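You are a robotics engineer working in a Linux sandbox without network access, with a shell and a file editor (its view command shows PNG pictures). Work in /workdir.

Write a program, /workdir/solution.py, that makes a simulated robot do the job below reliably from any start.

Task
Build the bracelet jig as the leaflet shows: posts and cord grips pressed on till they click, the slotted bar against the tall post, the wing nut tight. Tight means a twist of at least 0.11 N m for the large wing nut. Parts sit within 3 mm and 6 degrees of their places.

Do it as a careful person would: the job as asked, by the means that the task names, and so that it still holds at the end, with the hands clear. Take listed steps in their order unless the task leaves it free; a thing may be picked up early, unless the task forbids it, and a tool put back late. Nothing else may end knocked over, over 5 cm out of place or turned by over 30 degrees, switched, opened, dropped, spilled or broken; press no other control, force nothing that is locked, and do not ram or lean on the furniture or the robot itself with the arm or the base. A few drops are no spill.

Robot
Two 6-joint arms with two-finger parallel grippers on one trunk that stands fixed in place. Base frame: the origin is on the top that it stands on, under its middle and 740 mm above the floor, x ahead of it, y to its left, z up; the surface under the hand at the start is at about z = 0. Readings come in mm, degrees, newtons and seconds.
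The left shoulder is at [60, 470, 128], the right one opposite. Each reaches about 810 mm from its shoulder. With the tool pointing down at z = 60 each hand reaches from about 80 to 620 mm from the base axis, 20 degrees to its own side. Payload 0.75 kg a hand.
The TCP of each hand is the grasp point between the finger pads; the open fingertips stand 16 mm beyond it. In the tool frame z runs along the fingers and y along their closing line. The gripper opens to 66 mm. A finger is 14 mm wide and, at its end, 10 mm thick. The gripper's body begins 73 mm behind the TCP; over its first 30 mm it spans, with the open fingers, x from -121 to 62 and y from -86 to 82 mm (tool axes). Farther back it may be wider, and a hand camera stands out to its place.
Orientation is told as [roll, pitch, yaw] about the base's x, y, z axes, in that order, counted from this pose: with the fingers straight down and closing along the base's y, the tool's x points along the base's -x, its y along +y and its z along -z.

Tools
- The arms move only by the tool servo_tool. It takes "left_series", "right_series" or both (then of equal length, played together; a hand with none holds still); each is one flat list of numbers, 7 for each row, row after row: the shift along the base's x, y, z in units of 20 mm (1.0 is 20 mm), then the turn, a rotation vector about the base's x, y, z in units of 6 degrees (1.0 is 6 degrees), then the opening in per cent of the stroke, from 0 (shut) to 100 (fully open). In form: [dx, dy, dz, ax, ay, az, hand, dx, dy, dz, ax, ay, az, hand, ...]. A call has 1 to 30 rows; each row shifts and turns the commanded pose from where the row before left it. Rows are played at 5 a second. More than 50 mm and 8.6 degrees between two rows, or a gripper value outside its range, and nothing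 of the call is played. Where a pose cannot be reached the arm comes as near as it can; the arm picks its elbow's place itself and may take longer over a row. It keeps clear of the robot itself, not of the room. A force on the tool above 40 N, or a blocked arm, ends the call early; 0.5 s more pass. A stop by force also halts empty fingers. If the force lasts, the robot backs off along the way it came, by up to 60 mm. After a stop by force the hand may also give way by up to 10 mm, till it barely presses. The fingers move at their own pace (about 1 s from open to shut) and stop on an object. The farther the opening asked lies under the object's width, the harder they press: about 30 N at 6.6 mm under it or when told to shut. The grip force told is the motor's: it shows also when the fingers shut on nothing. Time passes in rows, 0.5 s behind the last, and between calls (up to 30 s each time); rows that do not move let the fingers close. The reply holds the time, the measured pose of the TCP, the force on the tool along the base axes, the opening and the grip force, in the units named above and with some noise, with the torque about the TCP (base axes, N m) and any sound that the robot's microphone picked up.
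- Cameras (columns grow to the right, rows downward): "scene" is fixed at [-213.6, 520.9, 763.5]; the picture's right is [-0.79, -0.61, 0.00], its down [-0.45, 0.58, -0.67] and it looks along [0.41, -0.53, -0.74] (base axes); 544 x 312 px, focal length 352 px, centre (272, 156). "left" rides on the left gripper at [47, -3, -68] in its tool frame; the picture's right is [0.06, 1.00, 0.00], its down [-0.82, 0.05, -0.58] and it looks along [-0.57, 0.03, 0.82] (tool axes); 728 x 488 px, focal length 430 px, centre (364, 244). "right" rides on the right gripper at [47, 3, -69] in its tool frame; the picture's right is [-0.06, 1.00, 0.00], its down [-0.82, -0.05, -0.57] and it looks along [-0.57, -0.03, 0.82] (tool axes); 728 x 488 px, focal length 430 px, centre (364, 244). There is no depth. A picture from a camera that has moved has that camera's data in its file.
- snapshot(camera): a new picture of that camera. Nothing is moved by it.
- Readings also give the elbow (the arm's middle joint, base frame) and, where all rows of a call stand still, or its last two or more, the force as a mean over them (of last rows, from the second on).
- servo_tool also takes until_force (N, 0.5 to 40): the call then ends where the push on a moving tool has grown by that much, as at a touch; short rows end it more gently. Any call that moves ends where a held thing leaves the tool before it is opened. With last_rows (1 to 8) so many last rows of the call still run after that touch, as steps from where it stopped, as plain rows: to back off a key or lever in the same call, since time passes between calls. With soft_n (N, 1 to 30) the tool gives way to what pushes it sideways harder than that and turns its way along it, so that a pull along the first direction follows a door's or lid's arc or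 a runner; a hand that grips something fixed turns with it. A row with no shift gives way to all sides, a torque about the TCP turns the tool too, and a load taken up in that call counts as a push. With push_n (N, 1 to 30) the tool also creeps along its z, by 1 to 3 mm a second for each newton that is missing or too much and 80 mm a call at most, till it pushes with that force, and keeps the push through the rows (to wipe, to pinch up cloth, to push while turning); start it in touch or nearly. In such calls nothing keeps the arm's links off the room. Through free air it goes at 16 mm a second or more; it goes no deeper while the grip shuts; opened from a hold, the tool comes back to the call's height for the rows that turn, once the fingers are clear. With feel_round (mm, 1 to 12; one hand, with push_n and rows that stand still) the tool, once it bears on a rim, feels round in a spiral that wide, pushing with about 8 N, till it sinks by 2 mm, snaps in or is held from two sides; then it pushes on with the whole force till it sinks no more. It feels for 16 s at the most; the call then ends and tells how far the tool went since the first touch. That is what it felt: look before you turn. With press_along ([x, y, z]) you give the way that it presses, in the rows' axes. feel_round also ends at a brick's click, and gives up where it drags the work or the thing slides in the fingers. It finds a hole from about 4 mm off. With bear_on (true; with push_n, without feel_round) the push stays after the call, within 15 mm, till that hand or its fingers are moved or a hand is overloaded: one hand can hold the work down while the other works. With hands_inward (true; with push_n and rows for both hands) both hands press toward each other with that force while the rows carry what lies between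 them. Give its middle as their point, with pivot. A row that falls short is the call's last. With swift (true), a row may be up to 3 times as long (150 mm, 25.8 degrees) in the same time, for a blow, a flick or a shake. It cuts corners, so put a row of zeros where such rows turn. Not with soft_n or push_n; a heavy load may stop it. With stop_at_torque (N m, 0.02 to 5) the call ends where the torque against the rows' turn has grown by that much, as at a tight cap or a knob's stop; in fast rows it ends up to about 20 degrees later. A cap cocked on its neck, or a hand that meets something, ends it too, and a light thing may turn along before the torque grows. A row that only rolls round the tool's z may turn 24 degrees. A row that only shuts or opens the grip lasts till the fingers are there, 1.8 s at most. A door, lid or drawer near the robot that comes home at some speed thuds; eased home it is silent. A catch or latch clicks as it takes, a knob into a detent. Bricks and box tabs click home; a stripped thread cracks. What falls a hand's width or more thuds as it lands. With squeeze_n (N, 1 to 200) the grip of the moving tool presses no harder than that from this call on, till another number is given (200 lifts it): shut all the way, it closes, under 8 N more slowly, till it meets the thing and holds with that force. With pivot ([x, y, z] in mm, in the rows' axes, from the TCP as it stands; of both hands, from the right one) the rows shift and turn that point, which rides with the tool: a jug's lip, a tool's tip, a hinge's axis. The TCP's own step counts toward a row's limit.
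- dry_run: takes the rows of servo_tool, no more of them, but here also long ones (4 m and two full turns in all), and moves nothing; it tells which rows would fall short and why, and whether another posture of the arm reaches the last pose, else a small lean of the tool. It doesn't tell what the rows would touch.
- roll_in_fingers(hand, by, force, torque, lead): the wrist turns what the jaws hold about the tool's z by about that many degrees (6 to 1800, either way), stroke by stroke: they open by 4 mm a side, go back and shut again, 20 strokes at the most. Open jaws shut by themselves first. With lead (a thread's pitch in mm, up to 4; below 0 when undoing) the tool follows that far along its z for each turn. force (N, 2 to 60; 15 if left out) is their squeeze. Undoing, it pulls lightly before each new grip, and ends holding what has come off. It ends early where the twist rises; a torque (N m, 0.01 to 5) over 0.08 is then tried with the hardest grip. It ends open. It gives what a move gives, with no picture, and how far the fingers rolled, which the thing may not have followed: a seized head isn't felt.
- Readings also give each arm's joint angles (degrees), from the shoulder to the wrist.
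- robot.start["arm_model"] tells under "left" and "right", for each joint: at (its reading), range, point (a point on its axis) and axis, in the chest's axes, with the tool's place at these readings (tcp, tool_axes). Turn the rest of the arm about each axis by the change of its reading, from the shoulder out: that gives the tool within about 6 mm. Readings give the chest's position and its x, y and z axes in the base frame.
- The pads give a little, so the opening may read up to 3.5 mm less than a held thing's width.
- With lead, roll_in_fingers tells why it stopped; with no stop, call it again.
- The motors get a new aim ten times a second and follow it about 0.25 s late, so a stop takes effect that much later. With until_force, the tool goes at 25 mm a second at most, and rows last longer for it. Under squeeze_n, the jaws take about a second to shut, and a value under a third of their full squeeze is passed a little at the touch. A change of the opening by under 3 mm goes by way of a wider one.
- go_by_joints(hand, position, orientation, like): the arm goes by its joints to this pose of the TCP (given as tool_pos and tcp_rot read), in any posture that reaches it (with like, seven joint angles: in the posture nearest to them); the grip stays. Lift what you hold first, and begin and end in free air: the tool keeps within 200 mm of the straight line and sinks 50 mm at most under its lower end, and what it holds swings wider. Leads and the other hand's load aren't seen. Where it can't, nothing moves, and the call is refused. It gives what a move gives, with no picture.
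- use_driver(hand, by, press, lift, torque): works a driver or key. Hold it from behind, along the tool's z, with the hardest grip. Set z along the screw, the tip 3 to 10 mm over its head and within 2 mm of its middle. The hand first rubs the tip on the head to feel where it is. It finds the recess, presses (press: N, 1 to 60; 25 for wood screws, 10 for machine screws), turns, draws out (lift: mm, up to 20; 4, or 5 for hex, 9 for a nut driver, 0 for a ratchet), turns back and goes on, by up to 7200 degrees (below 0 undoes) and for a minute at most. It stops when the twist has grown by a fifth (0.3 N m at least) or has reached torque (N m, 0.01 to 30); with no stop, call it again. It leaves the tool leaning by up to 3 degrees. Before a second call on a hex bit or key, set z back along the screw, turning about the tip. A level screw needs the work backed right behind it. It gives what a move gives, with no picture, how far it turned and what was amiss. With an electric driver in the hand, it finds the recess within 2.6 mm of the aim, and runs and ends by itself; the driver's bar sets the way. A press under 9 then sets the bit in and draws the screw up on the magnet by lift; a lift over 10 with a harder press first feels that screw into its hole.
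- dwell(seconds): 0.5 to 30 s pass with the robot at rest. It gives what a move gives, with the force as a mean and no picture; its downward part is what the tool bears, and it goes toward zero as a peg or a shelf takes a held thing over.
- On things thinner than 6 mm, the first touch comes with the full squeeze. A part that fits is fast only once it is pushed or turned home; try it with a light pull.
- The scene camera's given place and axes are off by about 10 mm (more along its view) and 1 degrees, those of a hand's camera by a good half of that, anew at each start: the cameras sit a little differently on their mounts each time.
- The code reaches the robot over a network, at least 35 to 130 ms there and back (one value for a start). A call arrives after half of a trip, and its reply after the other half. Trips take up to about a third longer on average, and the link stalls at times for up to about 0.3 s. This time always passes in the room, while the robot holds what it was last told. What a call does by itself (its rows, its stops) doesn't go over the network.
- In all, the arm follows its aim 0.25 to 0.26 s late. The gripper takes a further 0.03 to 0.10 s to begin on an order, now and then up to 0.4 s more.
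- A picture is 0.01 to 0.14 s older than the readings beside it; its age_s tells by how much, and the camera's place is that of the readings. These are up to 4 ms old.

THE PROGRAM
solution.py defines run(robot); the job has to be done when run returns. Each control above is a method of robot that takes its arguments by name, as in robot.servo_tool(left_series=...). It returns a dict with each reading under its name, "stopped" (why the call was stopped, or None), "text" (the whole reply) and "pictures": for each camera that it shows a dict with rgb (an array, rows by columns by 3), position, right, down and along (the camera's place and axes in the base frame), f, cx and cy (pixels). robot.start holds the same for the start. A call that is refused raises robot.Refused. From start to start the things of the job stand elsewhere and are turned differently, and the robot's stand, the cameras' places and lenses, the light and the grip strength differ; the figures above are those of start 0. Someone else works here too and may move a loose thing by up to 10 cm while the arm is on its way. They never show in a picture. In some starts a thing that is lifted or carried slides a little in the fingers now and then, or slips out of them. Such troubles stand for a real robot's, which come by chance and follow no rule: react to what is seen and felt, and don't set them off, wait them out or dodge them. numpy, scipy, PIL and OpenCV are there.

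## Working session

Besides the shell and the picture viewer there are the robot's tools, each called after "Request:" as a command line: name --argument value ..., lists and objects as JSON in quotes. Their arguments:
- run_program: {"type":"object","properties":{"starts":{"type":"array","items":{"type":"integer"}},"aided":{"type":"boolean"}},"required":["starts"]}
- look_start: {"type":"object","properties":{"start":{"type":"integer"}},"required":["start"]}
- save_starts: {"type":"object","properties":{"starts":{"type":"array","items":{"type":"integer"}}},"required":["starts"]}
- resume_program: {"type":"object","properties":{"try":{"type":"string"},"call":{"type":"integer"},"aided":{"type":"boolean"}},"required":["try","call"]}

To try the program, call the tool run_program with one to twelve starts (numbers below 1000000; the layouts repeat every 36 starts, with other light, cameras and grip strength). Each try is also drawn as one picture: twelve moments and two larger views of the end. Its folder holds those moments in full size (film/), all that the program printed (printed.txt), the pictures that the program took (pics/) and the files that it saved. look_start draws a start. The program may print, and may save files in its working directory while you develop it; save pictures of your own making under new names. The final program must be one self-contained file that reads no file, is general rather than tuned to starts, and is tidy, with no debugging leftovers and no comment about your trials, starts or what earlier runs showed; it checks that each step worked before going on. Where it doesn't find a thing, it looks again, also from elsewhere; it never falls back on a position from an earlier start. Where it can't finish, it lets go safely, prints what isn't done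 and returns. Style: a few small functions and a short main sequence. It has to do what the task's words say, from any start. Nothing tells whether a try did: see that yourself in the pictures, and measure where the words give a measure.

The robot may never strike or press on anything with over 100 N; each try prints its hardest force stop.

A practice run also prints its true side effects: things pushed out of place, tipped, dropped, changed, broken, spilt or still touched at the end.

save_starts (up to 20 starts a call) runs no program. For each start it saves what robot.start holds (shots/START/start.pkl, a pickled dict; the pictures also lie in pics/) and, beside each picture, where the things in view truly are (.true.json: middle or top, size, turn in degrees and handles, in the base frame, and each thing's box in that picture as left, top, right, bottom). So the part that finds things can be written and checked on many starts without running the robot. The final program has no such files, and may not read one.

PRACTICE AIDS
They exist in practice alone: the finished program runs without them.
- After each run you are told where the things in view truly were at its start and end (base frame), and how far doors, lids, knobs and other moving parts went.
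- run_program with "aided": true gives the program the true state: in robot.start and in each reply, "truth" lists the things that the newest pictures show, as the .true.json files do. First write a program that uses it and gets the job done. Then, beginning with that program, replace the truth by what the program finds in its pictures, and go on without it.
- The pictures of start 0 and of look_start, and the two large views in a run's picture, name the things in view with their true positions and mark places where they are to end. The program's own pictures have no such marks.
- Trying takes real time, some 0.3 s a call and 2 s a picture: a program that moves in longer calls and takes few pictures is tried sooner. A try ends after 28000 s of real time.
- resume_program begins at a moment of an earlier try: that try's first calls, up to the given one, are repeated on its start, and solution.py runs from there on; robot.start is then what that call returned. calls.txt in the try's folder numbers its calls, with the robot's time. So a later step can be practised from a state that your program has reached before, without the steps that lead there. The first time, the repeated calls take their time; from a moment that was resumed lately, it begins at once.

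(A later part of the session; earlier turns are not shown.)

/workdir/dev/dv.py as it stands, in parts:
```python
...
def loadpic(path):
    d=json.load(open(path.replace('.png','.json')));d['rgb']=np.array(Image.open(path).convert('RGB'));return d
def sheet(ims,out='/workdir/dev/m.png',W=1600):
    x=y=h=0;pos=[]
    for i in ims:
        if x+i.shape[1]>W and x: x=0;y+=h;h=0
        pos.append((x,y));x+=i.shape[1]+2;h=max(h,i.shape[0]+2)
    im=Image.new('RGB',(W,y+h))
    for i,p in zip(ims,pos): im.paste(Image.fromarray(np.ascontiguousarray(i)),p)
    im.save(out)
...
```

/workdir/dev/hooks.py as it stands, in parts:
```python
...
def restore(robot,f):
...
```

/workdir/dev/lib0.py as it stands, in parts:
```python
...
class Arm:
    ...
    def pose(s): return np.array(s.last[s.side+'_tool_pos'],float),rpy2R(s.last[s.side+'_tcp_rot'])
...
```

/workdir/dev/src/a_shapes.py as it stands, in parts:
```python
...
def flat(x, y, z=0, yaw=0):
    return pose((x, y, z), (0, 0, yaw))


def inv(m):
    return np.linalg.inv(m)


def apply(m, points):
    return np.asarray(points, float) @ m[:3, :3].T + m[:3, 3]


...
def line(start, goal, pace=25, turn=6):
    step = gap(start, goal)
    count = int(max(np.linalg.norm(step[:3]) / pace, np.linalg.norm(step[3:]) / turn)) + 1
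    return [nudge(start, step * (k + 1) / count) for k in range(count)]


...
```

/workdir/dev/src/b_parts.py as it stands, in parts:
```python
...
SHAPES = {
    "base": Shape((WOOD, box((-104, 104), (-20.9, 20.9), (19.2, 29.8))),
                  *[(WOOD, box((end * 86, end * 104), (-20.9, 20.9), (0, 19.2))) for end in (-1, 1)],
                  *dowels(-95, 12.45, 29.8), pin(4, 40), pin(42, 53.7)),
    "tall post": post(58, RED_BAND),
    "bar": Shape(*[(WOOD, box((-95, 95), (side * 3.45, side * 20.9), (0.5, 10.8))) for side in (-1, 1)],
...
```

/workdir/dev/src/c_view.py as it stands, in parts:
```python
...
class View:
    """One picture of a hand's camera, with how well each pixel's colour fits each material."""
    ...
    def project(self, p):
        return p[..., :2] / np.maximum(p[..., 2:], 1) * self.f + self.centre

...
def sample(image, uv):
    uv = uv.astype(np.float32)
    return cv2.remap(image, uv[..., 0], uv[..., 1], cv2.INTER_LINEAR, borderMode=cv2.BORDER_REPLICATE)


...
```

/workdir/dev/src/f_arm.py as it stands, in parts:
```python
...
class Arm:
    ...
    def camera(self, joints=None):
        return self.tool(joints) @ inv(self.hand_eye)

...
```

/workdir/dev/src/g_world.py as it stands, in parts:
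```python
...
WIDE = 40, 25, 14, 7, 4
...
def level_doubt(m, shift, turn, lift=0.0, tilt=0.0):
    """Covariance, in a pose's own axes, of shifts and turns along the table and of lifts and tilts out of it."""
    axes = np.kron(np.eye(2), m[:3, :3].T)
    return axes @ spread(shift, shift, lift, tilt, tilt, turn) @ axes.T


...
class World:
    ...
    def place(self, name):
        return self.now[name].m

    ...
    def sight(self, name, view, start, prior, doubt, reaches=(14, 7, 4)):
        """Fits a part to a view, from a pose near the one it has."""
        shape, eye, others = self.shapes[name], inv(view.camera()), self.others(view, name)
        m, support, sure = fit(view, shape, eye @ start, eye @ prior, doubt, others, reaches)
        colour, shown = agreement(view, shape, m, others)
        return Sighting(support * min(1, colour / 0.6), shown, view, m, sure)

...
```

```bash
cd /workdir/dev; cat build.py ed.py hooks.py x_few.py x_res.py res.sh x_gap.py x_drop.py; cat t_ref.py t_crop.py oz.py sm.py ts.sh tr.sh; nproc
```

```text
import glob,sys,re
src=''.join(open(f).read() for f in sorted(glob.glob('/workdir/dev/src/*.py')))
if 'dev' in sys.argv: src+='\n'+open('/workdir/dev/hooks.py').read()+'\n'+''.join(open(f).read() for f in sys.argv[2:])
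else: src=''.join(l for l in src.splitlines(True) if not l.rstrip().endswith('#dev'))
compile(src,'solution.py','exec');open('/workdir/solution.py','w').write(src);print(len(src.splitlines()),'lines')
import os,glob
def _p(f): return '/workdir/dev/'+f if os.path.exists('/workdir/dev/'+f) else glob.glob('/workdir/dev/src/'+f+'*')[0]
def sub(f,a,b,c=1):
    s=open(_p(f)).read();assert a in s,(f,a);open(_p(f),'w').write(s.replace(a,b,c))
def between(f,a,b,new):
    s=open(_p(f)).read();i=s.index(a);j=s.index(b,i) if b else len(s);open(_p(f),'w').write(s[:i]+new+s[j:])
import pickle,os,time,json
class Spy:
    def __init__(s,r):
        s.r=r;s.start=r.start;s.Refused=r.Refused;s.log=[];s.out=open('trace.txt','w');s.truth=r.start.get('truth');s.n=0
    def __getattr__(s,name):
        def call(**k):
            rep=getattr(s.r,name)(**k);s.n+=1
            s.log.append((name,k,{**rep,'pictures':{c:{a:b for a,b in p.items() if a!='rgb'} for c,p in rep.get('pictures',{}).items()}}))
            if name=='snapshot': s.truth=rep.get('truth')
            else:
                ex=[x for x in rep['text'].split('\n') if not x.startswith(('left_','right_','chest','time','left joints','right joints','stops so','truth'))]
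                sd='left' if 'left_series' in k or k.get('hand')=='left' else 'right'
                if name!='dry_run':
                    ser=np.reshape(k.get(sd+'_series',[0]*7),(-1,7))
                    s.out.write(f"   #{s.n} {name[:5]} {sd[0]} n{len(ser)} d{(ser[:,:3].sum(0)*20).round(1)} {({a:b for a,b in k.items() if 'series' not in a}) or ''} -> {rep[sd+'_tool_pos']} {rep[sd+'_tcp_rot']} F{rep[sd+'_contact_force']} Tz{rep[sd+'_torque'][2]} w{rep[sd+'_grip_width']} {' | '.join(ex)}\n");s.out.flush()
            return rep
        return call
    def save(s): pickle.dump(s.log,open('calls.pkl','wb'))
SPY=[None]
def trace(*a):
    t=' '.join(str(np.round(x,2)) if isinstance(x,(np.ndarray,float,np.floating)) else str(x) for x in a)
    if SPY[0]: SPY[0].out.write(f'[{SPY[0].n}] '+t+'\n');SPY[0].out.flush()
    else: print(t)
np.set_printoptions(precision=2,suppress=True,linewidth=200)
def overlay(view,bodies,sc=2,crop=True,others=()):
    im=cv2.resize(view.rgb.astype('uint8'),None,fx=sc,fy=sc,interpolation=cv2.INTER_CUBIC);allp=[np.zeros((0,2))]
    for k,(s,m) in enumerate(bodies):
        i,uv,step,sides=visible_edges(view,s,m,[b for j,b in enumerate(bodies) if j!=k]+list(others))
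        for a,d in zip(uv,step):
            p,q=((a-d*.25+.5)*sc-.5)*16,((a+d*.25+.5)*sc-.5)*16
            cv2.line(im,tuple(p.astype(int).tolist()),tuple(q.astype(int).tolist()),[(255,0,255),(0,80,255),(0,255,255),(255,255,0)][k%4],1,cv2.LINE_AA,4)
        allp.append(uv)
    if crop and len(np.vstack(allp)):
        allp=np.vstack(allp)*sc;lo=np.maximum(allp.min(0)-25,0).astype(int);hi=(allp.max(0)+25).astype(int);im=im[lo[1]:hi[1],lo[0]:hi[0]]
    return im
def shot(world,view,name,seen):
    if not SPY[0]: return
    a=view.arm;B=[(world.shapes[name],seen.m if seen else inv(view.camera())@world.place(name))] if name in world.now else []
    if a.held and a.held!=name: B.append((world.shapes[a.held],a.hand_eye@a.grip))
    cv2.imwrite(f'o{SPY[0].n:03d}.jpg',overlay(view,B,1,False,[(view.fingers,a.hand_eye)])[...,::-1],[cv2.IMWRITE_JPEG_QUALITY,92])
    if SPY[0].truth: trace('   truth',' '.join(f"{t['name'][:12]}:{t['centre']}y{t['yaw']}t{t['tilt']}z{t['foot_top_z']}".replace('.0','').replace(' ','') for t in SPY[0].truth if any(k and (k.split()[-1] if 'post' not in k else k.split()[0]) in t['name'] for k in (name,a.held)) ))
def _st(o): return {k:v for k,v in o.__dict__.items() if k not in('robot','reply')}
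def keep(world,arm,name):
    if SPY[0]: checkpoint(world,dict(side=arm.side,name=name,pic=sum(c[0]=='snapshot' for c in SPY[0].log),truth=SPY[0].truth))
def checkpoint(world,look=None):
    if not SPY[0]: return
    d=dict(arms=[_st(a) for a in world.arms],
      stays=[{**s.__dict__,'sightings':[[world.arms.index(x[0]),*x[1:]] for x in s.sightings]} for s in world.stays],now={k:world.stays.index(v) for k,v in world.now.items()},
      rest={k:v for k,v in world.__dict__.items() if k not in('shapes','arms','stays','now','last')},n=SPY[0].n,time=max(a.reply['time'] for a in world.arms))
    if look: return pickle.dump({**d,**look},open(f'lk{SPY[0].n:03d}.pkl','wb'))
    pickle.dump(d,open(f'ck{SPY[0].n:03d}.pkl','wb'));trace('CHECKPOINT',*[np.r_[a.offsets,gap(np.eye(4),a.skew)].round(1) for a in world.arms])
def restore(robot,f):
    d=pickle.load(open(f,'rb'));arms=[]
    for s in d['arms']:
        a=Arm.__new__(Arm);a.slack=np.zeros(6);a.push=0;a.moves=5;a.__dict__.update(s);a.robot=robot;a.reply=robot and robot.start;arms.append(a)
    w=World.__new__(World);w.__dict__.update(d['rest']);w.arms=arms;w.shapes=dict(SHAPES);w.stays=[]
    w.join('base',np.eye(4));w.__dict__.setdefault('clicked',set());w.__dict__.setdefault('handled',{k[0] for k in w.tried})
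    for s in d['stays']:
        t=Stay.__new__(Stay);t.__dict__.update(s);t.sightings=[[arms[x[0]],*x[1:]] for x in s['sightings']];w.stays.append(t)
    w.now={k:w.stays[i] for k,i in d['now'].items()}
    if robot and robot is SPY[0]: robot.n=d['n']
    return w

def attempt(task,world,times):
    last=collections.Counter()
    for _ in range(times+10):
        try: return task(world)
        except Exception as trouble:
            trace("TROUBLE", trouble if isinstance(trouble, Trouble) else __import__("traceback").format_exc());print(str(trouble)[:70])
            world.troubled=1;checkpoint(world);del world.troubled
            last[len(world.done)]+=1+2*('not found' in str(trouble) or 'no way' in str(trouble))
            if last[len(world.done)]>3 or 'no way' in str(trouble) or not isinstance(trouble,Trouble): return

def run(robot):
    robot = SPY[0] = Spy(robot)
    world = restore(robot,'/workdir/runs/053_start132/ck116.pkl');_ts=take_stock
    def once(w): globals()['take_stock']=_ts
    if not world.__dict__.pop('troubled',0):
        globals()['take_stock']=once
        _fh=free_hands
        def once2(w): globals()['free_hands']=_fh
        globals()['free_hands']=once2
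    attempt(build, world, 10)
    attempt(withdraw, world, 3)
    print("Not done:",[name for name in STEPS if name not in world.done])
#!/bin/bash
# res.sh RUN call extra-files...: dev build that resumes from a checkpoint
f=$(ls -d /workdir/runs/$1* | tail -1)/ck$(printf %03d $2).pkl; ls $f || exit
cat > x_res.py <<EOT

def run(robot):
    robot = SPY[0] = Spy(robot)
    world = restore(robot,'$f');_ts=take_stock
    def once(w): globals()['take_stock']=_ts
    if not world.__dict__.pop('troubled',0):
        globals()['take_stock']=once
        _fh=free_hands
        def once2(w): globals()['free_hands']=_fh
        globals()['free_hands']=once2
    attempt(build, world, 10)
    attempt(withdraw, world, 3)
    print("Not done:",[name for name in STEPS if name not in world.done])
EOT
shift; shift; python3 build.py dev x_few.py x_res.py "$@"

_push_bar,_N=push_bar,[0]
def push_bar(world,arm):
    _N[0]+=1
    if _N[0]<3:
        arm, hold = approach(world, "bar");look(world,arm,'base');take_hold(world,arm,hold)
        arm.slide(lifted(arm.tool(), 2), pace=2);arm.slide(pose(5 * world.place("base")[:3, 0]) @ arm.tool(), pace=2);arm.dip(2);let_go(arm)
    _push_bar(world,arm)

_travel,_DROPPED=travel,set()
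DROP=['tall post','bar','washer','wing nut','short post','red grip','green grip']
def travel(world,arm,goal):
    if arm.held in DROP and arm.held not in world.__dict__.setdefault('dropped',set()) and tilt_of(arm.origin)<20:
        world.dropped.add(arm.held);rng=np.random.default_rng(int(abs(arm.joints).sum()*1000))
        def play(tools):
            del arm.play
            arm.play(tools[:max(2,int(len(tools)*rng.uniform(.1,.75)))]);trace('DROP',arm.held,arm.tool()[:3,3]);arm.set_fingers(arm.width+14);arm.set_fingers(0)
            raise Trouble('test drop of '+arm.held)
        arm.play=play
    _travel(world,arm,goal)
# re-find a part offline: t_ref.py RUN ck name
import sys
exec(open('/workdir/dev/dv.py').read())
def views_before(d,w,n,count=10,first=0):
    calls=[l.split() for l in open(d+'/calls.txt')];snaps=[int(c[0]) for c in calls if c[-1]=='snapshot'];files=sorted(glob.glob(d+'/pics/*.png'))[3:]
    out=[]
    for c,f in [(c,f) for c,f in zip(snaps,files) if first<c<=n][-count:]:
        p=loadpic(f);a=w.arms['right' in f];L=[l for l in open(d+'/trace.txt') if l.startswith('   #') and int(l.split()[0][1:])<c and l.split()[2]==a.side[0]][-1]
        v=[float(x) for x in re.findall(r'-?\d+\.\d+',L.split('->')[1])]
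        a.note({a.side+'_grip_width':float(re.search(r' w([\d.]+)',L)[1]),a.side+'_tool_pos':v[:3],a.side+'_tcp_rot':v[3:6]});out.append(View(a,a.joints,p))
    return out
if __name__=='__main__':
    d=sorted(glob.glob(f'/workdir/runs/{sys.argv[1]}*'))[-1];n=int(sys.argv[2]);name=sys.argv[3];w=restore(None,d+f'/ck{n:03d}.pkl' if os.path.exists(d+f'/ck{n:03d}.pkl') else d+f'/lk{n:03d}.pkl')
    for a in w.arms: a.held=None
    V=views_before(d,w,int(sys.argv[4]),10,n) if len(sys.argv)>4 else views_before(d,w,n);_t=trace
    trace=lambda *a: a[0]!='  try' and _t(*a)
    t=time.time();print(w.find(name,V),time.time()-t);m=w.place(name);print(apply(m,SHAPES[name].point).mean(0),tilt_of(m),yaw_of(m))
    sheet([cv2.resize(overlay(v,[(SHAPES[name],inv(v.camera())@m)],3),(260,260)) for v in V if v.inside(v.project(apply(inv(v.camera())@m,SHAPES[name].point))).all()],W=1320)
    t=time.time();here=hold_costs(w,name,m[None]);final=hold_costs(w,name,w.place('base')@seats_for(w,name),True);r,s,c=stopovers(w,name,final.min(0));print(here.min(),(here+final).min(),(here+c).min(),time.time()-t)
    i,h=cheapest(here+c);g=GRASPS[name][hold_of(w,name,h)[1]];print(h,g.width,g.tool[:3,3],180-tilt_of(m@g.tool),s[i][:3,3],tilt_of(s[i]),180-tilt_of(r[i]@g.tool))
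import sys
exec(open('/workdir/dev/dv.py').read())
d=sorted(glob.glob(f'/workdir/runs/{sys.argv[1]}*'))[-1];P=np.array([float(x) for x in sys.argv[2].split(',')]);a,b=int(sys.argv[3]),int(sys.argv[4]);ims=[]
for f in sorted(glob.glob(d+'/pics/*.png'))[a:b]:
    p=loadpic(f);q=apply(inv(told_pose(p)),P);uv=(q[:2]/q[2]*p['f']+[p['cx'],p['cy']]).astype(int);h=int(p['f']*float(sys.argv[5])/q[2])
    if q[2]>0 and 20<uv[0]<708 and 20<uv[1]<468 and 'scene' not in f:
        im=cv2.getRectSubPix(p['rgb'],(2*h,2*h),tuple(map(float,uv)));im=cv2.resize(im,(300,300),interpolation=cv2.INTER_CUBIC);cv2.putText(im,os.path.basename(f)[:5],(3,14),0,.5,(255,0,255));ims.append(im)
sheet(ims,W=1210)
# zoomed crops round the overlay: oz.py run half scale calls...
import sys
exec(open('/workdir/dev/dv.py').read())
d=sorted(glob.glob(f'/workdir/runs/{sys.argv[1]}*'))[-1];h=int(sys.argv[2]);sc=float(sys.argv[3]);ims=[]
for n in sys.argv[4:]:
    im=cv2.imread(f'{d}/o{int(n):03d}.jpg')[...,::-1].astype(int);m=((im[...,0]-im[...,1]>45)&(im[...,2]-im[...,1]>45))|((im[...,2]-im[...,0]>110))
    v,u=[int(np.median(a)) for a in np.nonzero(m)] if m.any() else (244,364)
    c=cv2.resize(im[max(v-h,0):v+h,max(u-h,0):u+h].astype('uint8'),None,fx=sc,fy=sc,interpolation=cv2.INTER_CUBIC);cv2.putText(c,n,(2,14),0,.5,(255,255,0));ims.append(c)
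sheet(ims,W=min(1600,sum(i.shape[1]+2 for i in ims)))
# compact summaries: sm.py prefix
import sys,re,glob,subprocess
for d in sorted(glob.glob(f'/workdir/runs/{sys.argv[1]}*')):
    out=[];nut=[]
    for x in subprocess.run(['./ts.sh',d.split('/')[-1]],capture_output=True,text=True).stdout.strip().split(' | '):
        if re.fullmatch(r'-?[\d.]+(\(.*\))?|STOP',x): nut.append(x);continue
        if nut: out.append(f'nut{len(nut)}:{nut[0]}..{" ".join(nut[1:][-2:])}'+''.join(' '+n for n in nut if '(' in n and float(n.split('(')[1][:-1])<.69));nut=[]
        m=re.match(r'(\[\d+\])S:(\w+) ([\d.]+) (.*)',x)
        if m:
            v=[float(a) for a in m[4].split(',')]
            out.append(m[2] if float(m[3])>.78 and max(map(abs,v))<.9 else x)
        elif x=='p14/1' or 'workplace' in x: pass
        elif x.startswith('tw'): out.append('tw'+x.split()[-1])
        elif 'shift' in x: out.append(re.sub(r' \d+ \[.*\] [-\d.]+',' ',x).replace(' 0.0',''))
        else: out.append(x)
    print(d.split('/')[-1],' '.join(out))
#!/bin/bash
# summary of a try
./tr.sh $1 ${2:-0} ${3:-99999} | grep -E "TROUBLE|DROP|SEATED|press |twists|shift|enter|workplace|stopped|thud|crack|fetch.*inf [0-9]|short by" | python3 -c "
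import sys,re
out=[]
for l in sys.stdin:
    l=re.sub(r' d\[.*->.* w',' w',re.sub('the commanded.*','',l.strip()));n,l=l.split(' ',1)
    v=re.findall(r'-?\d+\.\d*',l)
    if l.startswith('SEATED wing'): out.append(f'{float(v[3]):.1f}'+('' if float(v[0])>.72 else f'({v[0]})'))
    elif l.startswith('SEATED'): out.append(f'{n}S:{l.split()[1]} {v[0]} {float(v[1]):.1f},{float(v[2]):.1f},{float(v[3]):.1f}')
    elif l.startswith('enter'): out.append(f'e{float(v[2]):.1f}')
    elif l.startswith('press'): out.append('p'+'/'.join(l.split()[-2:]))
    elif 'torque grew' in l: out.append('STOP')
    elif l.startswith('twists'): out.append('tw '+' '.join(v[-4:]))
    else: out.append(n+l[:110])
print(' | '.join(out))"
#!/bin/bash
# usage: tr.sh run from_call to_call [v]
d=$(ls -d /workdir/runs/$1* | tail -1); grep -v -e "  try" -e "  rating" $d/trace.txt | sed -e 's/array(//g' -e 's/np.float64//g' -e 's/  */ /g' -e 's/\[ /[/g' -e 's/, / /g' -e 's/ servo//' | awk -v a=${2:-0} -v b=${3:-99999} -v v=$4 '{n=$1; gsub(/[^0-9]/,"",n); if(n+0>=a && n+0<=b && (v!="" || $1 !~ /^#/ || $0 ~ /heard|stop|short by/)) print}' | cut -c1-${W:-200}
2
```

```bash
cd /workdir; ls -d */ ; ls tries/053_start137 2>/dev/null | head -50; find . -maxdepth 2 -name "053_start137"
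```

```text
dev/
pics/
runs/
shots/
start0/
./runs/053_start137
```

```bash
cd /workdir/dev; ls ../runs/053_start137 | tr '\n' ' '; echo; W=170 ./tr.sh 053_start137 170 260 | head -90; cat dv.py
```

```text
calls.txt ck028.pkl ck040.pkl ck072.pkl ck092.pkl ck119.pkl ck146.pkl ck179.pkl ck186.pkl ck218.pkl ck221.pkl ck254.pkl ck265.pkl ck298.pkl ck302.pkl film film.png lk031.pkl lk033.pkl lk039.pkl lk075.pkl lk077.pkl lk082.pkl lk084.pkl lk092.pkl lk094.pkl lk096.pkl lk102.pkl lk104.pkl lk108.pkl lk112.pkl lk119.pkl lk121.pkl lk123.pkl lk127.pkl lk130.pkl lk136.pkl lk139.pkl lk141.pkl lk146.pkl lk148.pkl lk151.pkl lk157.pkl lk160.pkl lk168.pkl lk171.pkl lk175.pkl lk179.pkl lk183.pkl lk186.pkl lk221.pkl lk256.pkl lk258.pkl lk300.pkl lk302.pkl o031.jpg o033.jpg o039.jpg o075.jpg o077.jpg o082.jpg o084.jpg o092.jpg o094.jpg o096.jpg o102.jpg o104.jpg o108.jpg o112.jpg o119.jpg o121.jpg o123.jpg o127.jpg o130.jpg o136.jpg o139.jpg o141.jpg o146.jpg o148.jpg o151.jpg o157.jpg o160.jpg o168.jpg o171.jpg o175.jpg o179.jpg o183.jpg o186.jpg o221.jpg o256.jpg o258.jpg o300.jpg o302.jpg pics printed.txt solution.py trace.txt 
[171] held washer [0.79 0.79 0.8 ] [-0.04 -0.01 0.05 -0.01 0.17 0.24]
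[171] look base ([0.93 0.48]) [-0.3  0.16 0.34 -0.06 0.06 -0.01]))
[171] truth ruledjigba:[130,-120,27]y-73t0z[0,54] nylonwasher:[141,-160,61]y44t1z[59,62]
[171] miss [0.9 -0.43 0.55 -0.65 0.03 0.29]
[175] held washer [0.82 0.82 0.81] [0.04 0.03 -0.09 0.06 -0.06 0.22]
[175] look base ([0.96 0.46]) [-0.3  -0.17 -0.01 -0.06 0.11 0.02]))
[175] truth ruledjigba:[130,-120,27]y-73t0z[0,54] nylonwasher:[142,-159,61]y44t1z[60,63]
[175] miss [-0.01 -0.04 0.88 -0.46 0.22 0.51]
[176] enter washer [-0.43 -1.29 7.88]
[179] look base ([0.9  0.62]) [0.41 -0.14 0.56 0.22 0.57 -0.03]))
[179] truth ruledjigba:[129,-121,27]y-74t0z[0,54]
[179] SEATED washer 0.88 [0.13 -0.25 0.12 -0.1 -0.04 0.17]
[179] CHECKPOINT [-0.6 0.7 -0.8 0.4 -2.2 1.4 -0. -0.1 -0.1 0.2 -0.6 0.1] [-0.9 0.1 -0.1 0.4 -0.1 -1.1 -0.1 0. 0.1 -0.1 -0.6 -0.1]
[179] fetch wing nut inf
[179] via 15.94
[179] shift wing nut 96 [210. -30. 0.] -120.0 0.0
[179] option wing nut right 24 33 120.0 139.0
[179] travel right [366.88 -232.71 66.03] 18
[183] look wing nut ([0.6  0.94]) [1.45 -0.56 -0.99 -0.03 -12.22 1.92]))
[183] truth largewingn:[309,-229,5]y86t101z[-6,17]
[186] look wing nut ([0.53 0.95]) [-0.19 -2.51 -4.04 -0.38 1.92 -0.68]))
[186] truth largewingn:[309,-229,5]y86t101z[-6,17]
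[186] TROUBLE the wing nut is not where it was
[186] CHECKPOINT [-0.6 0.7 -0.7 0.4 -2.2 1.4 -0.1 -0.1 -0.1 0.2 -0.6 0.1] [-0.9 0.1 -0.2 0.4 -0.1 -1.1 -0. -0. 0.1 -0.1 -0.5 -0.1]
[191] travel right [260. -470. 240.] 18
[193] travel left [200. 65. 240.] 18
[195] travel left [200. 340. 240.] 18
[197] travel left [115. 300. 240.] 18
[199] travel left [145. 205. 240.] 18
[202] travel left [145. 35. 240.] 18
[204] travel left [260. 470. 240.] 18
[207] travel right [200. -65. 240.] 18
[209] travel right [200. -340. 240.] 18
[211] travel right [115. -300. 240.] 18
[213] travel right [145. -205. 240.] 18
[216] travel right [145. -35. 240.] 18
[218] found wing nut [304.67 -231.02 6.61 76.18 98.68] 0.84
[218] CHECKPOINT [-0.6 0.7 -0.7 0.4 -2.2 1.4 -0. -0.1 -0.1 0.2 -0.6 0.1] [-0.9 0.1 -0.2 0.4 -0.1 -1.1 -0.1 -0.1 0. -0.1 -0.5 -0.1]
[218] workplace 7.53 11.66 923
[218] fetch wing nut inf
[218] via 15.51
[218] shift wing nut 96 [210. -30. 0.] -120.0 0.0
[218] option wing nut right 24 33 120.0 140.22
[218] travel right [364.82 -223.72 67.13] 18
[221] look wing nut ([0.69 0.96]) [0.04 -0.19 -0.92 3.42 -1.89 0.42]))
[221] truth largewingn:[309,-229,5]y86t101z[-6,17]
[221] TROUBLE the wing nut cannot be taken as planned
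[221] CHECKPOINT [-0.6 0.6 -0.7 0.4 -2.2 1.4 -0. -0.1 -0.1 0.2 -0.6 0.1] [-0.9 0.1 -0.2 0.4 -0.1 -1.1 -0. -0.1 0.1 -0.1 -0.5 -0.1]
[226] travel right [260. -470. 240.] 17.79
[229] travel left [200. 65. 240.] 18
[231] travel left [200. 340. 240.] 18
[233] travel left [115. 300. 240.] 18
[235] travel left [145. 205. 240.] 18
[238] travel left [145. 35. 240.] 18
[240] travel left [260. 470. 240.] 18
[243] travel right [200. -65. 240.] 18
[245] travel right [200. -340. 240.] 18
[247] travel right [115. -300. 240.] 18
[249] travel right [145. -205. 240.] 18
[252] travel right [145. -35. 240.] 18
[254] CHECKPOINT [-0.6 0.7 -0.7 0.4 -2.2 1.4 -0. -0.1 -0.1 0.2 -0.6 0.1] [-0.9 0.1 -0.2 0.4 -0.1 -1.1 -0.1 -0.1 0. -0.1 -0.5 -0.1]
[254] workplace 7.53 11.66 923
[254] fetch wing nut inf
[254] via 20.73
[254] shift wing nut 98 [204.21 -63.34 7. ] 120.0 101.0
[254] option wing nut right 26 33 100.0 158.08
[254] travel right [342.43 -221.77 79.01] 18
[256] look wing nut ([0.72 0.97]) [-0.07 -0.09 -0.55 2.89 -0.48 -1.01]))
[256] truth largewingn:[309,-229,5]y86t101z[-6,17]
[258] look wing nut ([0.66 0.96]) [0.14 -0.43 -0.99 0.64 -0.36 0.43]))
[258] truth largewingn:[309,-229,5]y86t101z[-6,17]
import pickle,json,glob,os,sys,time
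os.environ['OMP_NUM_THREADS']='1';os.environ['OPENBLAS_NUM_THREADS']='1'
for f in sorted(glob.glob('/workdir/dev/src/*.py'))+['/workdir/dev/hooks.py']: exec(compile(open(f).read(),f,'exec'))
cv2.setNumThreads(1)
from PIL import Image
def loadpic(path):
    d=json.load(open(path.replace('.png','.json')));d['rgb']=np.array(Image.open(path).convert('RGB'));return d
def sheet(ims,out='/workdir/dev/m.png',W=1600):
    x=y=h=0;pos=[]
    for i in ims:
        if x+i.shape[1]>W and x: x=0;y+=h;h=0
        pos.append((x,y));x+=i.shape[1]+2;h=max(h,i.shape[0]+2)
    im=Image.new('RGB',(W,y+h))
    for i,p in zip(ims,pos): im.paste(Image.fromarray(np.ascontiguousarray(i)),p)
    im.save(out)
NAMES={'ruled jig base':'base','slotted jig bar':'bar','nylon washer':'washer','tall jig post':'tall post','large wing nut':'wing nut','short jig post':'short post','hardware rest':'rest','jig leaflet':'leaflet'}
def truth_poses(things,start=0):
    out={}
    for t in things:
        n=NAMES.get(t['name'])
        if t['name']=='cord grip': n='red grip' if (t['centre'][1]>0)!=(start%36 in(7,23)) else 'green grip'
        if n: out[n]=flat(t['centre'][0],t['centre'][1],t['foot_top_z'][0],t['yaw'])
    return out
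```

```bash
cd /workdir; ls shots | tr '\n' ' '; python3 - <<'E'
import json,glob
for s in range(36):
    T={}
    for f in glob.glob(f'/workdir/shots/{s}/**/*.true.json',recursive=True):
        d=json.load(open(f))
        for t in (d if isinstance(d,list) else d.get('things',d.get('truth',[]))): T[t['name']]=t
    n=[t for k,t in T.items() if 'nut' in k]
    print(s,[(k[:10],t['tilt']) for k,t in T.items() if t.get('tilt',0)>3],n[0]['centre'] if n else None, n[0]['yaw'] if n else None)
E
```

```text
0 1 10 11 12 13 14 15 16 17 18 19 2 20 21 22 23 24 25 26 27 28 29 3 30 31 32 33 34 35 4 5 6 7 8 9 0 [] [239.0, -233.0, 8.0] 41.0
1 [] None None
2 [] [164.0, -249.0, 8.0] 100.0
3 [] [270.0, -249.0, 8.0] 118.0
4 [] [309.0, -37.0, 8.0] 3.0
5 [] [355.0, -234.0, 8.0] 92.0
6 [] None None
7 [] [68.0, 269.0, 8.0] -178.0
8 [] [309.0, -182.0, 8.0] 129.0
9 [] None None
10 [] [308.0, -196.0, 8.0] 71.0
11 [] None None
12 [] [372.0, -111.0, 8.0] 106.0
13 [] None None
14 [] [240.0, 10.0, 8.0] 178.0
15 [] [189.0, -176.0, 8.0] 20.0
16 [] None None
17 [] [180.0, -180.0, 8.0] 18.0
18 [] [334.0, -185.0, 8.0] -137.0
19 [] [166.0, -206.0, 8.0] 9.0
20 [] [338.0, -197.0, 8.0] 7.0
21 [] [159.0, -70.0, 8.0] -85.0
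22 [] None None
23 [] [75.0, 202.0, 8.0] 45.0
24 [] [260.0, -227.0, 8.0] 175.0
25 [] [231.0, -210.0, 8.0] -77.0
26 [] [280.0, -148.0, 8.0] 169.0
27 [] None None
28 [] [290.0, -222.0, 8.0] 162.0
29 [('large wing', 101)] [309.0, -229.0, 5.0] 86.0
30 [] [309.0, -203.0, 8.0] 156.0
31 [] [40.0, -113.0, 8.0] 123.0
32 [] [160.0, -228.0, 8.0] 85.0
33 [] None None
34 [] None None
35 [] [259.0, -188.0, 8.0] -60.0
```

```bash
cd /workdir/dev; W=170 ./tr.sh 053_start137 256 310 v | grep -v travel | head -30; python3 - <<'E'
exec(open('/workdir/dev/dv.py').read())
d='/workdir/runs/053_start137'
ims=[]
files=sorted(glob.glob(d+'/pics/*.png'))[3:]
for n in (183,186,221,256,258,300,302):
    L=pickle.load(open(f'{d}/lk{n:03d}.pkl','rb'));w=restore(None,f'{d}/lk{n:03d}.pkl');a=w.arms[L['side']=='right']
    v=View(a,a.joints,loadpic(files[L['pic']-1]))
    m=inv(v.camera())@w.place('wing nut');uv=v.project(apply(m,(0,0,8)));h=int(v.f*26/m[2,3])
    ims.append(cv2.resize(cv2.getRectSubPix(v.rgb,(2*h,2*h),tuple(map(float,uv))).astype('uint8'),(330,330),interpolation=cv2.INTER_CUBIC))
sheet(ims,W=1330)
E
```

```text
[256] look wing nut ([0.72 0.97]) [-0.07 -0.09 -0.55 2.89 -0.48 -1.01]))
[256] truth largewingn:[309,-229,5]y86t101z[-6,17]
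 #257 r n7 d[-13.5 -5.3 -45.1] -> [323.8 -225.8 36.1] [11.7 -21.0 170.6] F[1.0 0.4 3.2] Tz0.03 w48.4 
[258] look wing nut ([0.66 0.96]) [0.14 -0.43 -0.99 0.64 -0.36 0.43]))
[258] truth largewingn:[309,-229,5]y86t101z[-6,17]
 #259 r n6 d[-12.7 -1.7 -18.1] -> [315.3 -227.5 21.8] [10.5 -21.6 170.7] F[7.5 1.2 13.9] Tz0.03 w47.8 
 #260 r n5 d[-3.9 -0.5 -3.9] -> [315.2 -227.5 21.7] [10.3 -21.5 170.8] F[8.0 2.4 19.1] Tz-0.05 w47.8 
 #261 r n5 d[-4.2 -0.9 -3.4] -> [315.0 -227.6 21.7] [10.4 -21.4 170.4] F[8.7 2.7 23.1] Tz-0.02 w48.3 
 #262 r n7 d[12.7 1.8 14.3] -> [314.9 -227.7 22.1] [10.5 -21.4 170.2] F[2.0 2.8 1.5] Tz-0.04 w48.9 
 #263 r n9 d[-1.7 -1.3 -7. ] -> [315.1 -227.6 21.8] [10.3 -21.7 170.4] F[-1.9 -2.1 12.1] Tz-0.06 w48.2 
 #264 r n7 d[1.7 1.3 7.1] -> [315.1 -227.7 22.0] [10.4 -21.8 170.4] F[-0.3 -2.1 1.3] Tz-0.04 w48.8 
 #265 r n5 d[0. 0. -0.] -> [316.1 -227.8 23.4] [10.4 -21.7 170.3] F[0.5 -1.0 4.3] Tz0.0 w0.0 
[265] grip 0.0 [2.42 0.91 -6.86 0.96 0.08 0.03]
[265] TROUBLE the fingers did not close on the wing nut as they should
[265] CHECKPOINT [-0.6 0.6 -0.7 0.4 -2.2 1.4 -0. -0.1 -0.1 0.2 -0.6 0.1] [-0.9 0.1 -0.2 0.4 -0.1 -1.1 -0. -0.1 0.1 -0.1 -0.5 -0.1]
 #266 l n5 d[0. 0. 0.] -> [246.1 471.8 238.7] [-0.2 2.4 2.0] F[0.0 0.0 -0.8] Tz0.02 w66.0 
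 #267 r n7 d[1. -0.2 1.6] -> [316.0 -227.9 23.5] [10.4 -21.8 170.3] F[-1.5 -1.6 0.8] Tz-0.07 w0.0 
 #268 r n5 d[0. 0. -0.] -> [315.6 -228.1 23.8] [10.6 -21.9 170.2] F[-4.1 -3.4 0.3] Tz-0.03 w48.1 
 #269 r n7 d[1. 0.5 49.5] -> [314.3 -229.3 65.4] [11.1 -22.4 170.1] F[0.7 0.2 -5.6] Tz-0.07 w48.1 
 #270 r n5 d[0. 0. -0.] -> [314.4 -229.2 65.5] [11.1 -22.4 170.1] F[-0.9 -0.3 -0.5] Tz-0.03 w66.1 
 #271 r n30 d[6.8 -138.3 109. ] -> [326.5 -362.7 181.0] [11.4 1.6 84.3] F[8.7 4.0 0.7] Tz0.01 w66.1 
 #272 r n30 d[-66. -104.5 58.9] -> [259.8 -468.5 242.6] [-1.0 -0.2 -0.5] F[4.9 -0.2 3.6] Tz0.03 w66.1 
 #273 r n2 d[0. 0. 0.] -> [259.7 -468.5 242.4] [-1.0 -0.2 -0.5] F[6.0 -0.3 4.0] Tz0.04 w66.1 
 #274 l n30 d[-51.5 -398.9 1.9] -> [194.4 73.9 237.9] [3.7 22.1 1.8] F[-5.0 9.7 -4.9] Tz0.07 w66.0 
 #276 l n19 d[-4.1 275.5 2.9] -> [191.7 344.3 243.1] [1.8 22.4 2.0] F[4.9 -4.6 2.6] Tz0.07 w66.0 
 #278 l n22 d[-78. -35.4 -3.4] -> [113.8 312.6 242.0] [0.7 12.8 -47.7] F[3.9 -4.2 3.0] Tz-0.02 w66.0 
 #280 l n30 d[28.9 -88. -2.1] -> [141.7 228.4 236.6] [0.7 6.3 162.8] F[-0.9 5.6 -3.4] Tz-0.01 w66.0 
 #281 l n9 d[2. -12.7 0.8] -> [143.3 214.2 237.9] [-0.7 8.9 142.0] F[0.0 5.2 -2.6] Tz0.02 w66.0 
 #283 l n14 d[2.7 -166.4 1.8] -> [148.2 48.0 238.5] [-1.0 8.5 142.1] F[-0.5 9.3 -4.4] Tz-0.02 w66.0 
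 #285 l n30 d[155.7 241.4 20.9] -> [304.5 284.5 258.3] [2.3 2.4 -104.2] F[5.6 -5.2 1.2] Tz-0.01 w66.0 
```

View /workdir/dev/m.png

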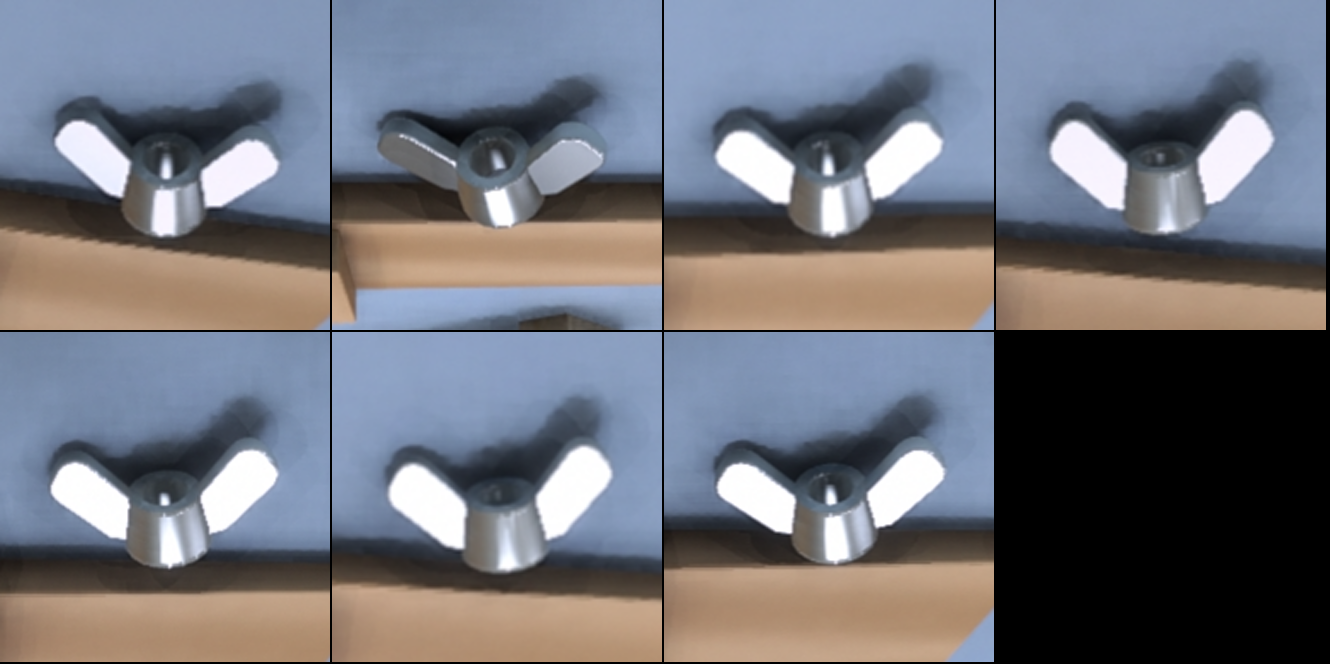

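```bash
cd /workdir/dev; cat > t_ln.py <<'E'
exec(open('/workdir/dev/dv.py').read())
d='/workdir/runs/053_start137'
files=sorted(glob.glob(d+'/pics/*.png'))[3:]
def getv(n):
    L=pickle.load(open(f'{d}/lk{n:03d}.pkl','rb'));w=restore(None,f'{d}/lk{n:03d}.pkl');a=w.arms[L['side']=='right']
    return w,View(a,a.joints,loadpic(files[L['pic']-1]))
if __name__=='__main__':
  ims=[]
  for n in (183,186,221,256,258,300,302):
    w,v=getv(n);eye=inv(v.camera());c=apply(w.place('wing nut'),SHAPES['wing nut'].point).mean(0)
    best=None
    for roll in (-11,11):
      for yaw in (76,86,96):
        lie=pose(turn=(101,0,0))@flat(0,0,0,roll);P=apply(lie,SHAPES['wing nut'].point);lie=pose((-P[:,0].mean(),-P[:,1].mean(),-P[:,2].min()))@lie
        m=flat(c[0],c[1],0,yaw)@lie
        s=w.sight('wing nut',v,m,m,level_doubt(m,5,10,3,3),WIDE[1:])
        if best is None or s.score>best[0].score: best=s,roll
    s,roll=best;m=v.camera()@s.m;print(n,roll,s.score,m[:3,3],m[2,:3])
    # rectify onto the wing plane
    g=np.stack(np.meshgrid(np.linspace(-20,20,600),np.linspace(20,-3,345)),-1);sgn=np.sign(inv(s.m)[1,3])
    P=np.dstack([g[...,0],0*g[...,0]+1.3*sgn,g[...,1]]);uv=v.project(apply(s.m,P))
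    im=sample(v.rgb,uv).astype('uint8').copy()
    for pts in [SHAPES['wing nut'].solids[k][1] for k in (1,2)]:
        q=cv2.convexHull(np.c_[(pts[:,0]+20)*15,(20-pts[:,2])*15].astype(np.int32));cv2.polylines(im,[q],True,(255,0,255),1)
    for x in range(-20,21,5): cv2.line(im,((x+20)*15,0),((x+20)*15,8),(255,255,0))
    for z in range(0,21,5): cv2.line(im,(0,(20-z)*15),(8,(20-z)*15),(255,255,0))
    ims.append(im)
  sheet(ims[:1]+ims[2:],W=1210)
E
python3 t_ln.py
```

```text
183 -11 0.7286145673614619 [ 304.91 -230.98    7.46] [-0.19  0.96 -0.2 ]
186 -11 0.6778645813749715 [ 303.83 -230.35    6.57] [-0.17  0.97 -0.17]
221 -11 0.7068840787039248 [ 304.79 -230.85    7.08] [-0.17  0.97 -0.19]
256 -11 0.7262845327769597 [ 304.51 -230.54    6.36] [-0.19  0.96 -0.2 ]
258 -11 0.6579449789991312 [ 303.3  -230.48    6.05] [-0.18  0.96 -0.21]
300 -11 0.7411957219040372 [ 299.34 -230.97    6.82] [-0.17  0.96 -0.23]
302 -11 0.6426277296965487 [ 297.57 -231.6     5.87] [-0.17  0.96 -0.21]
```

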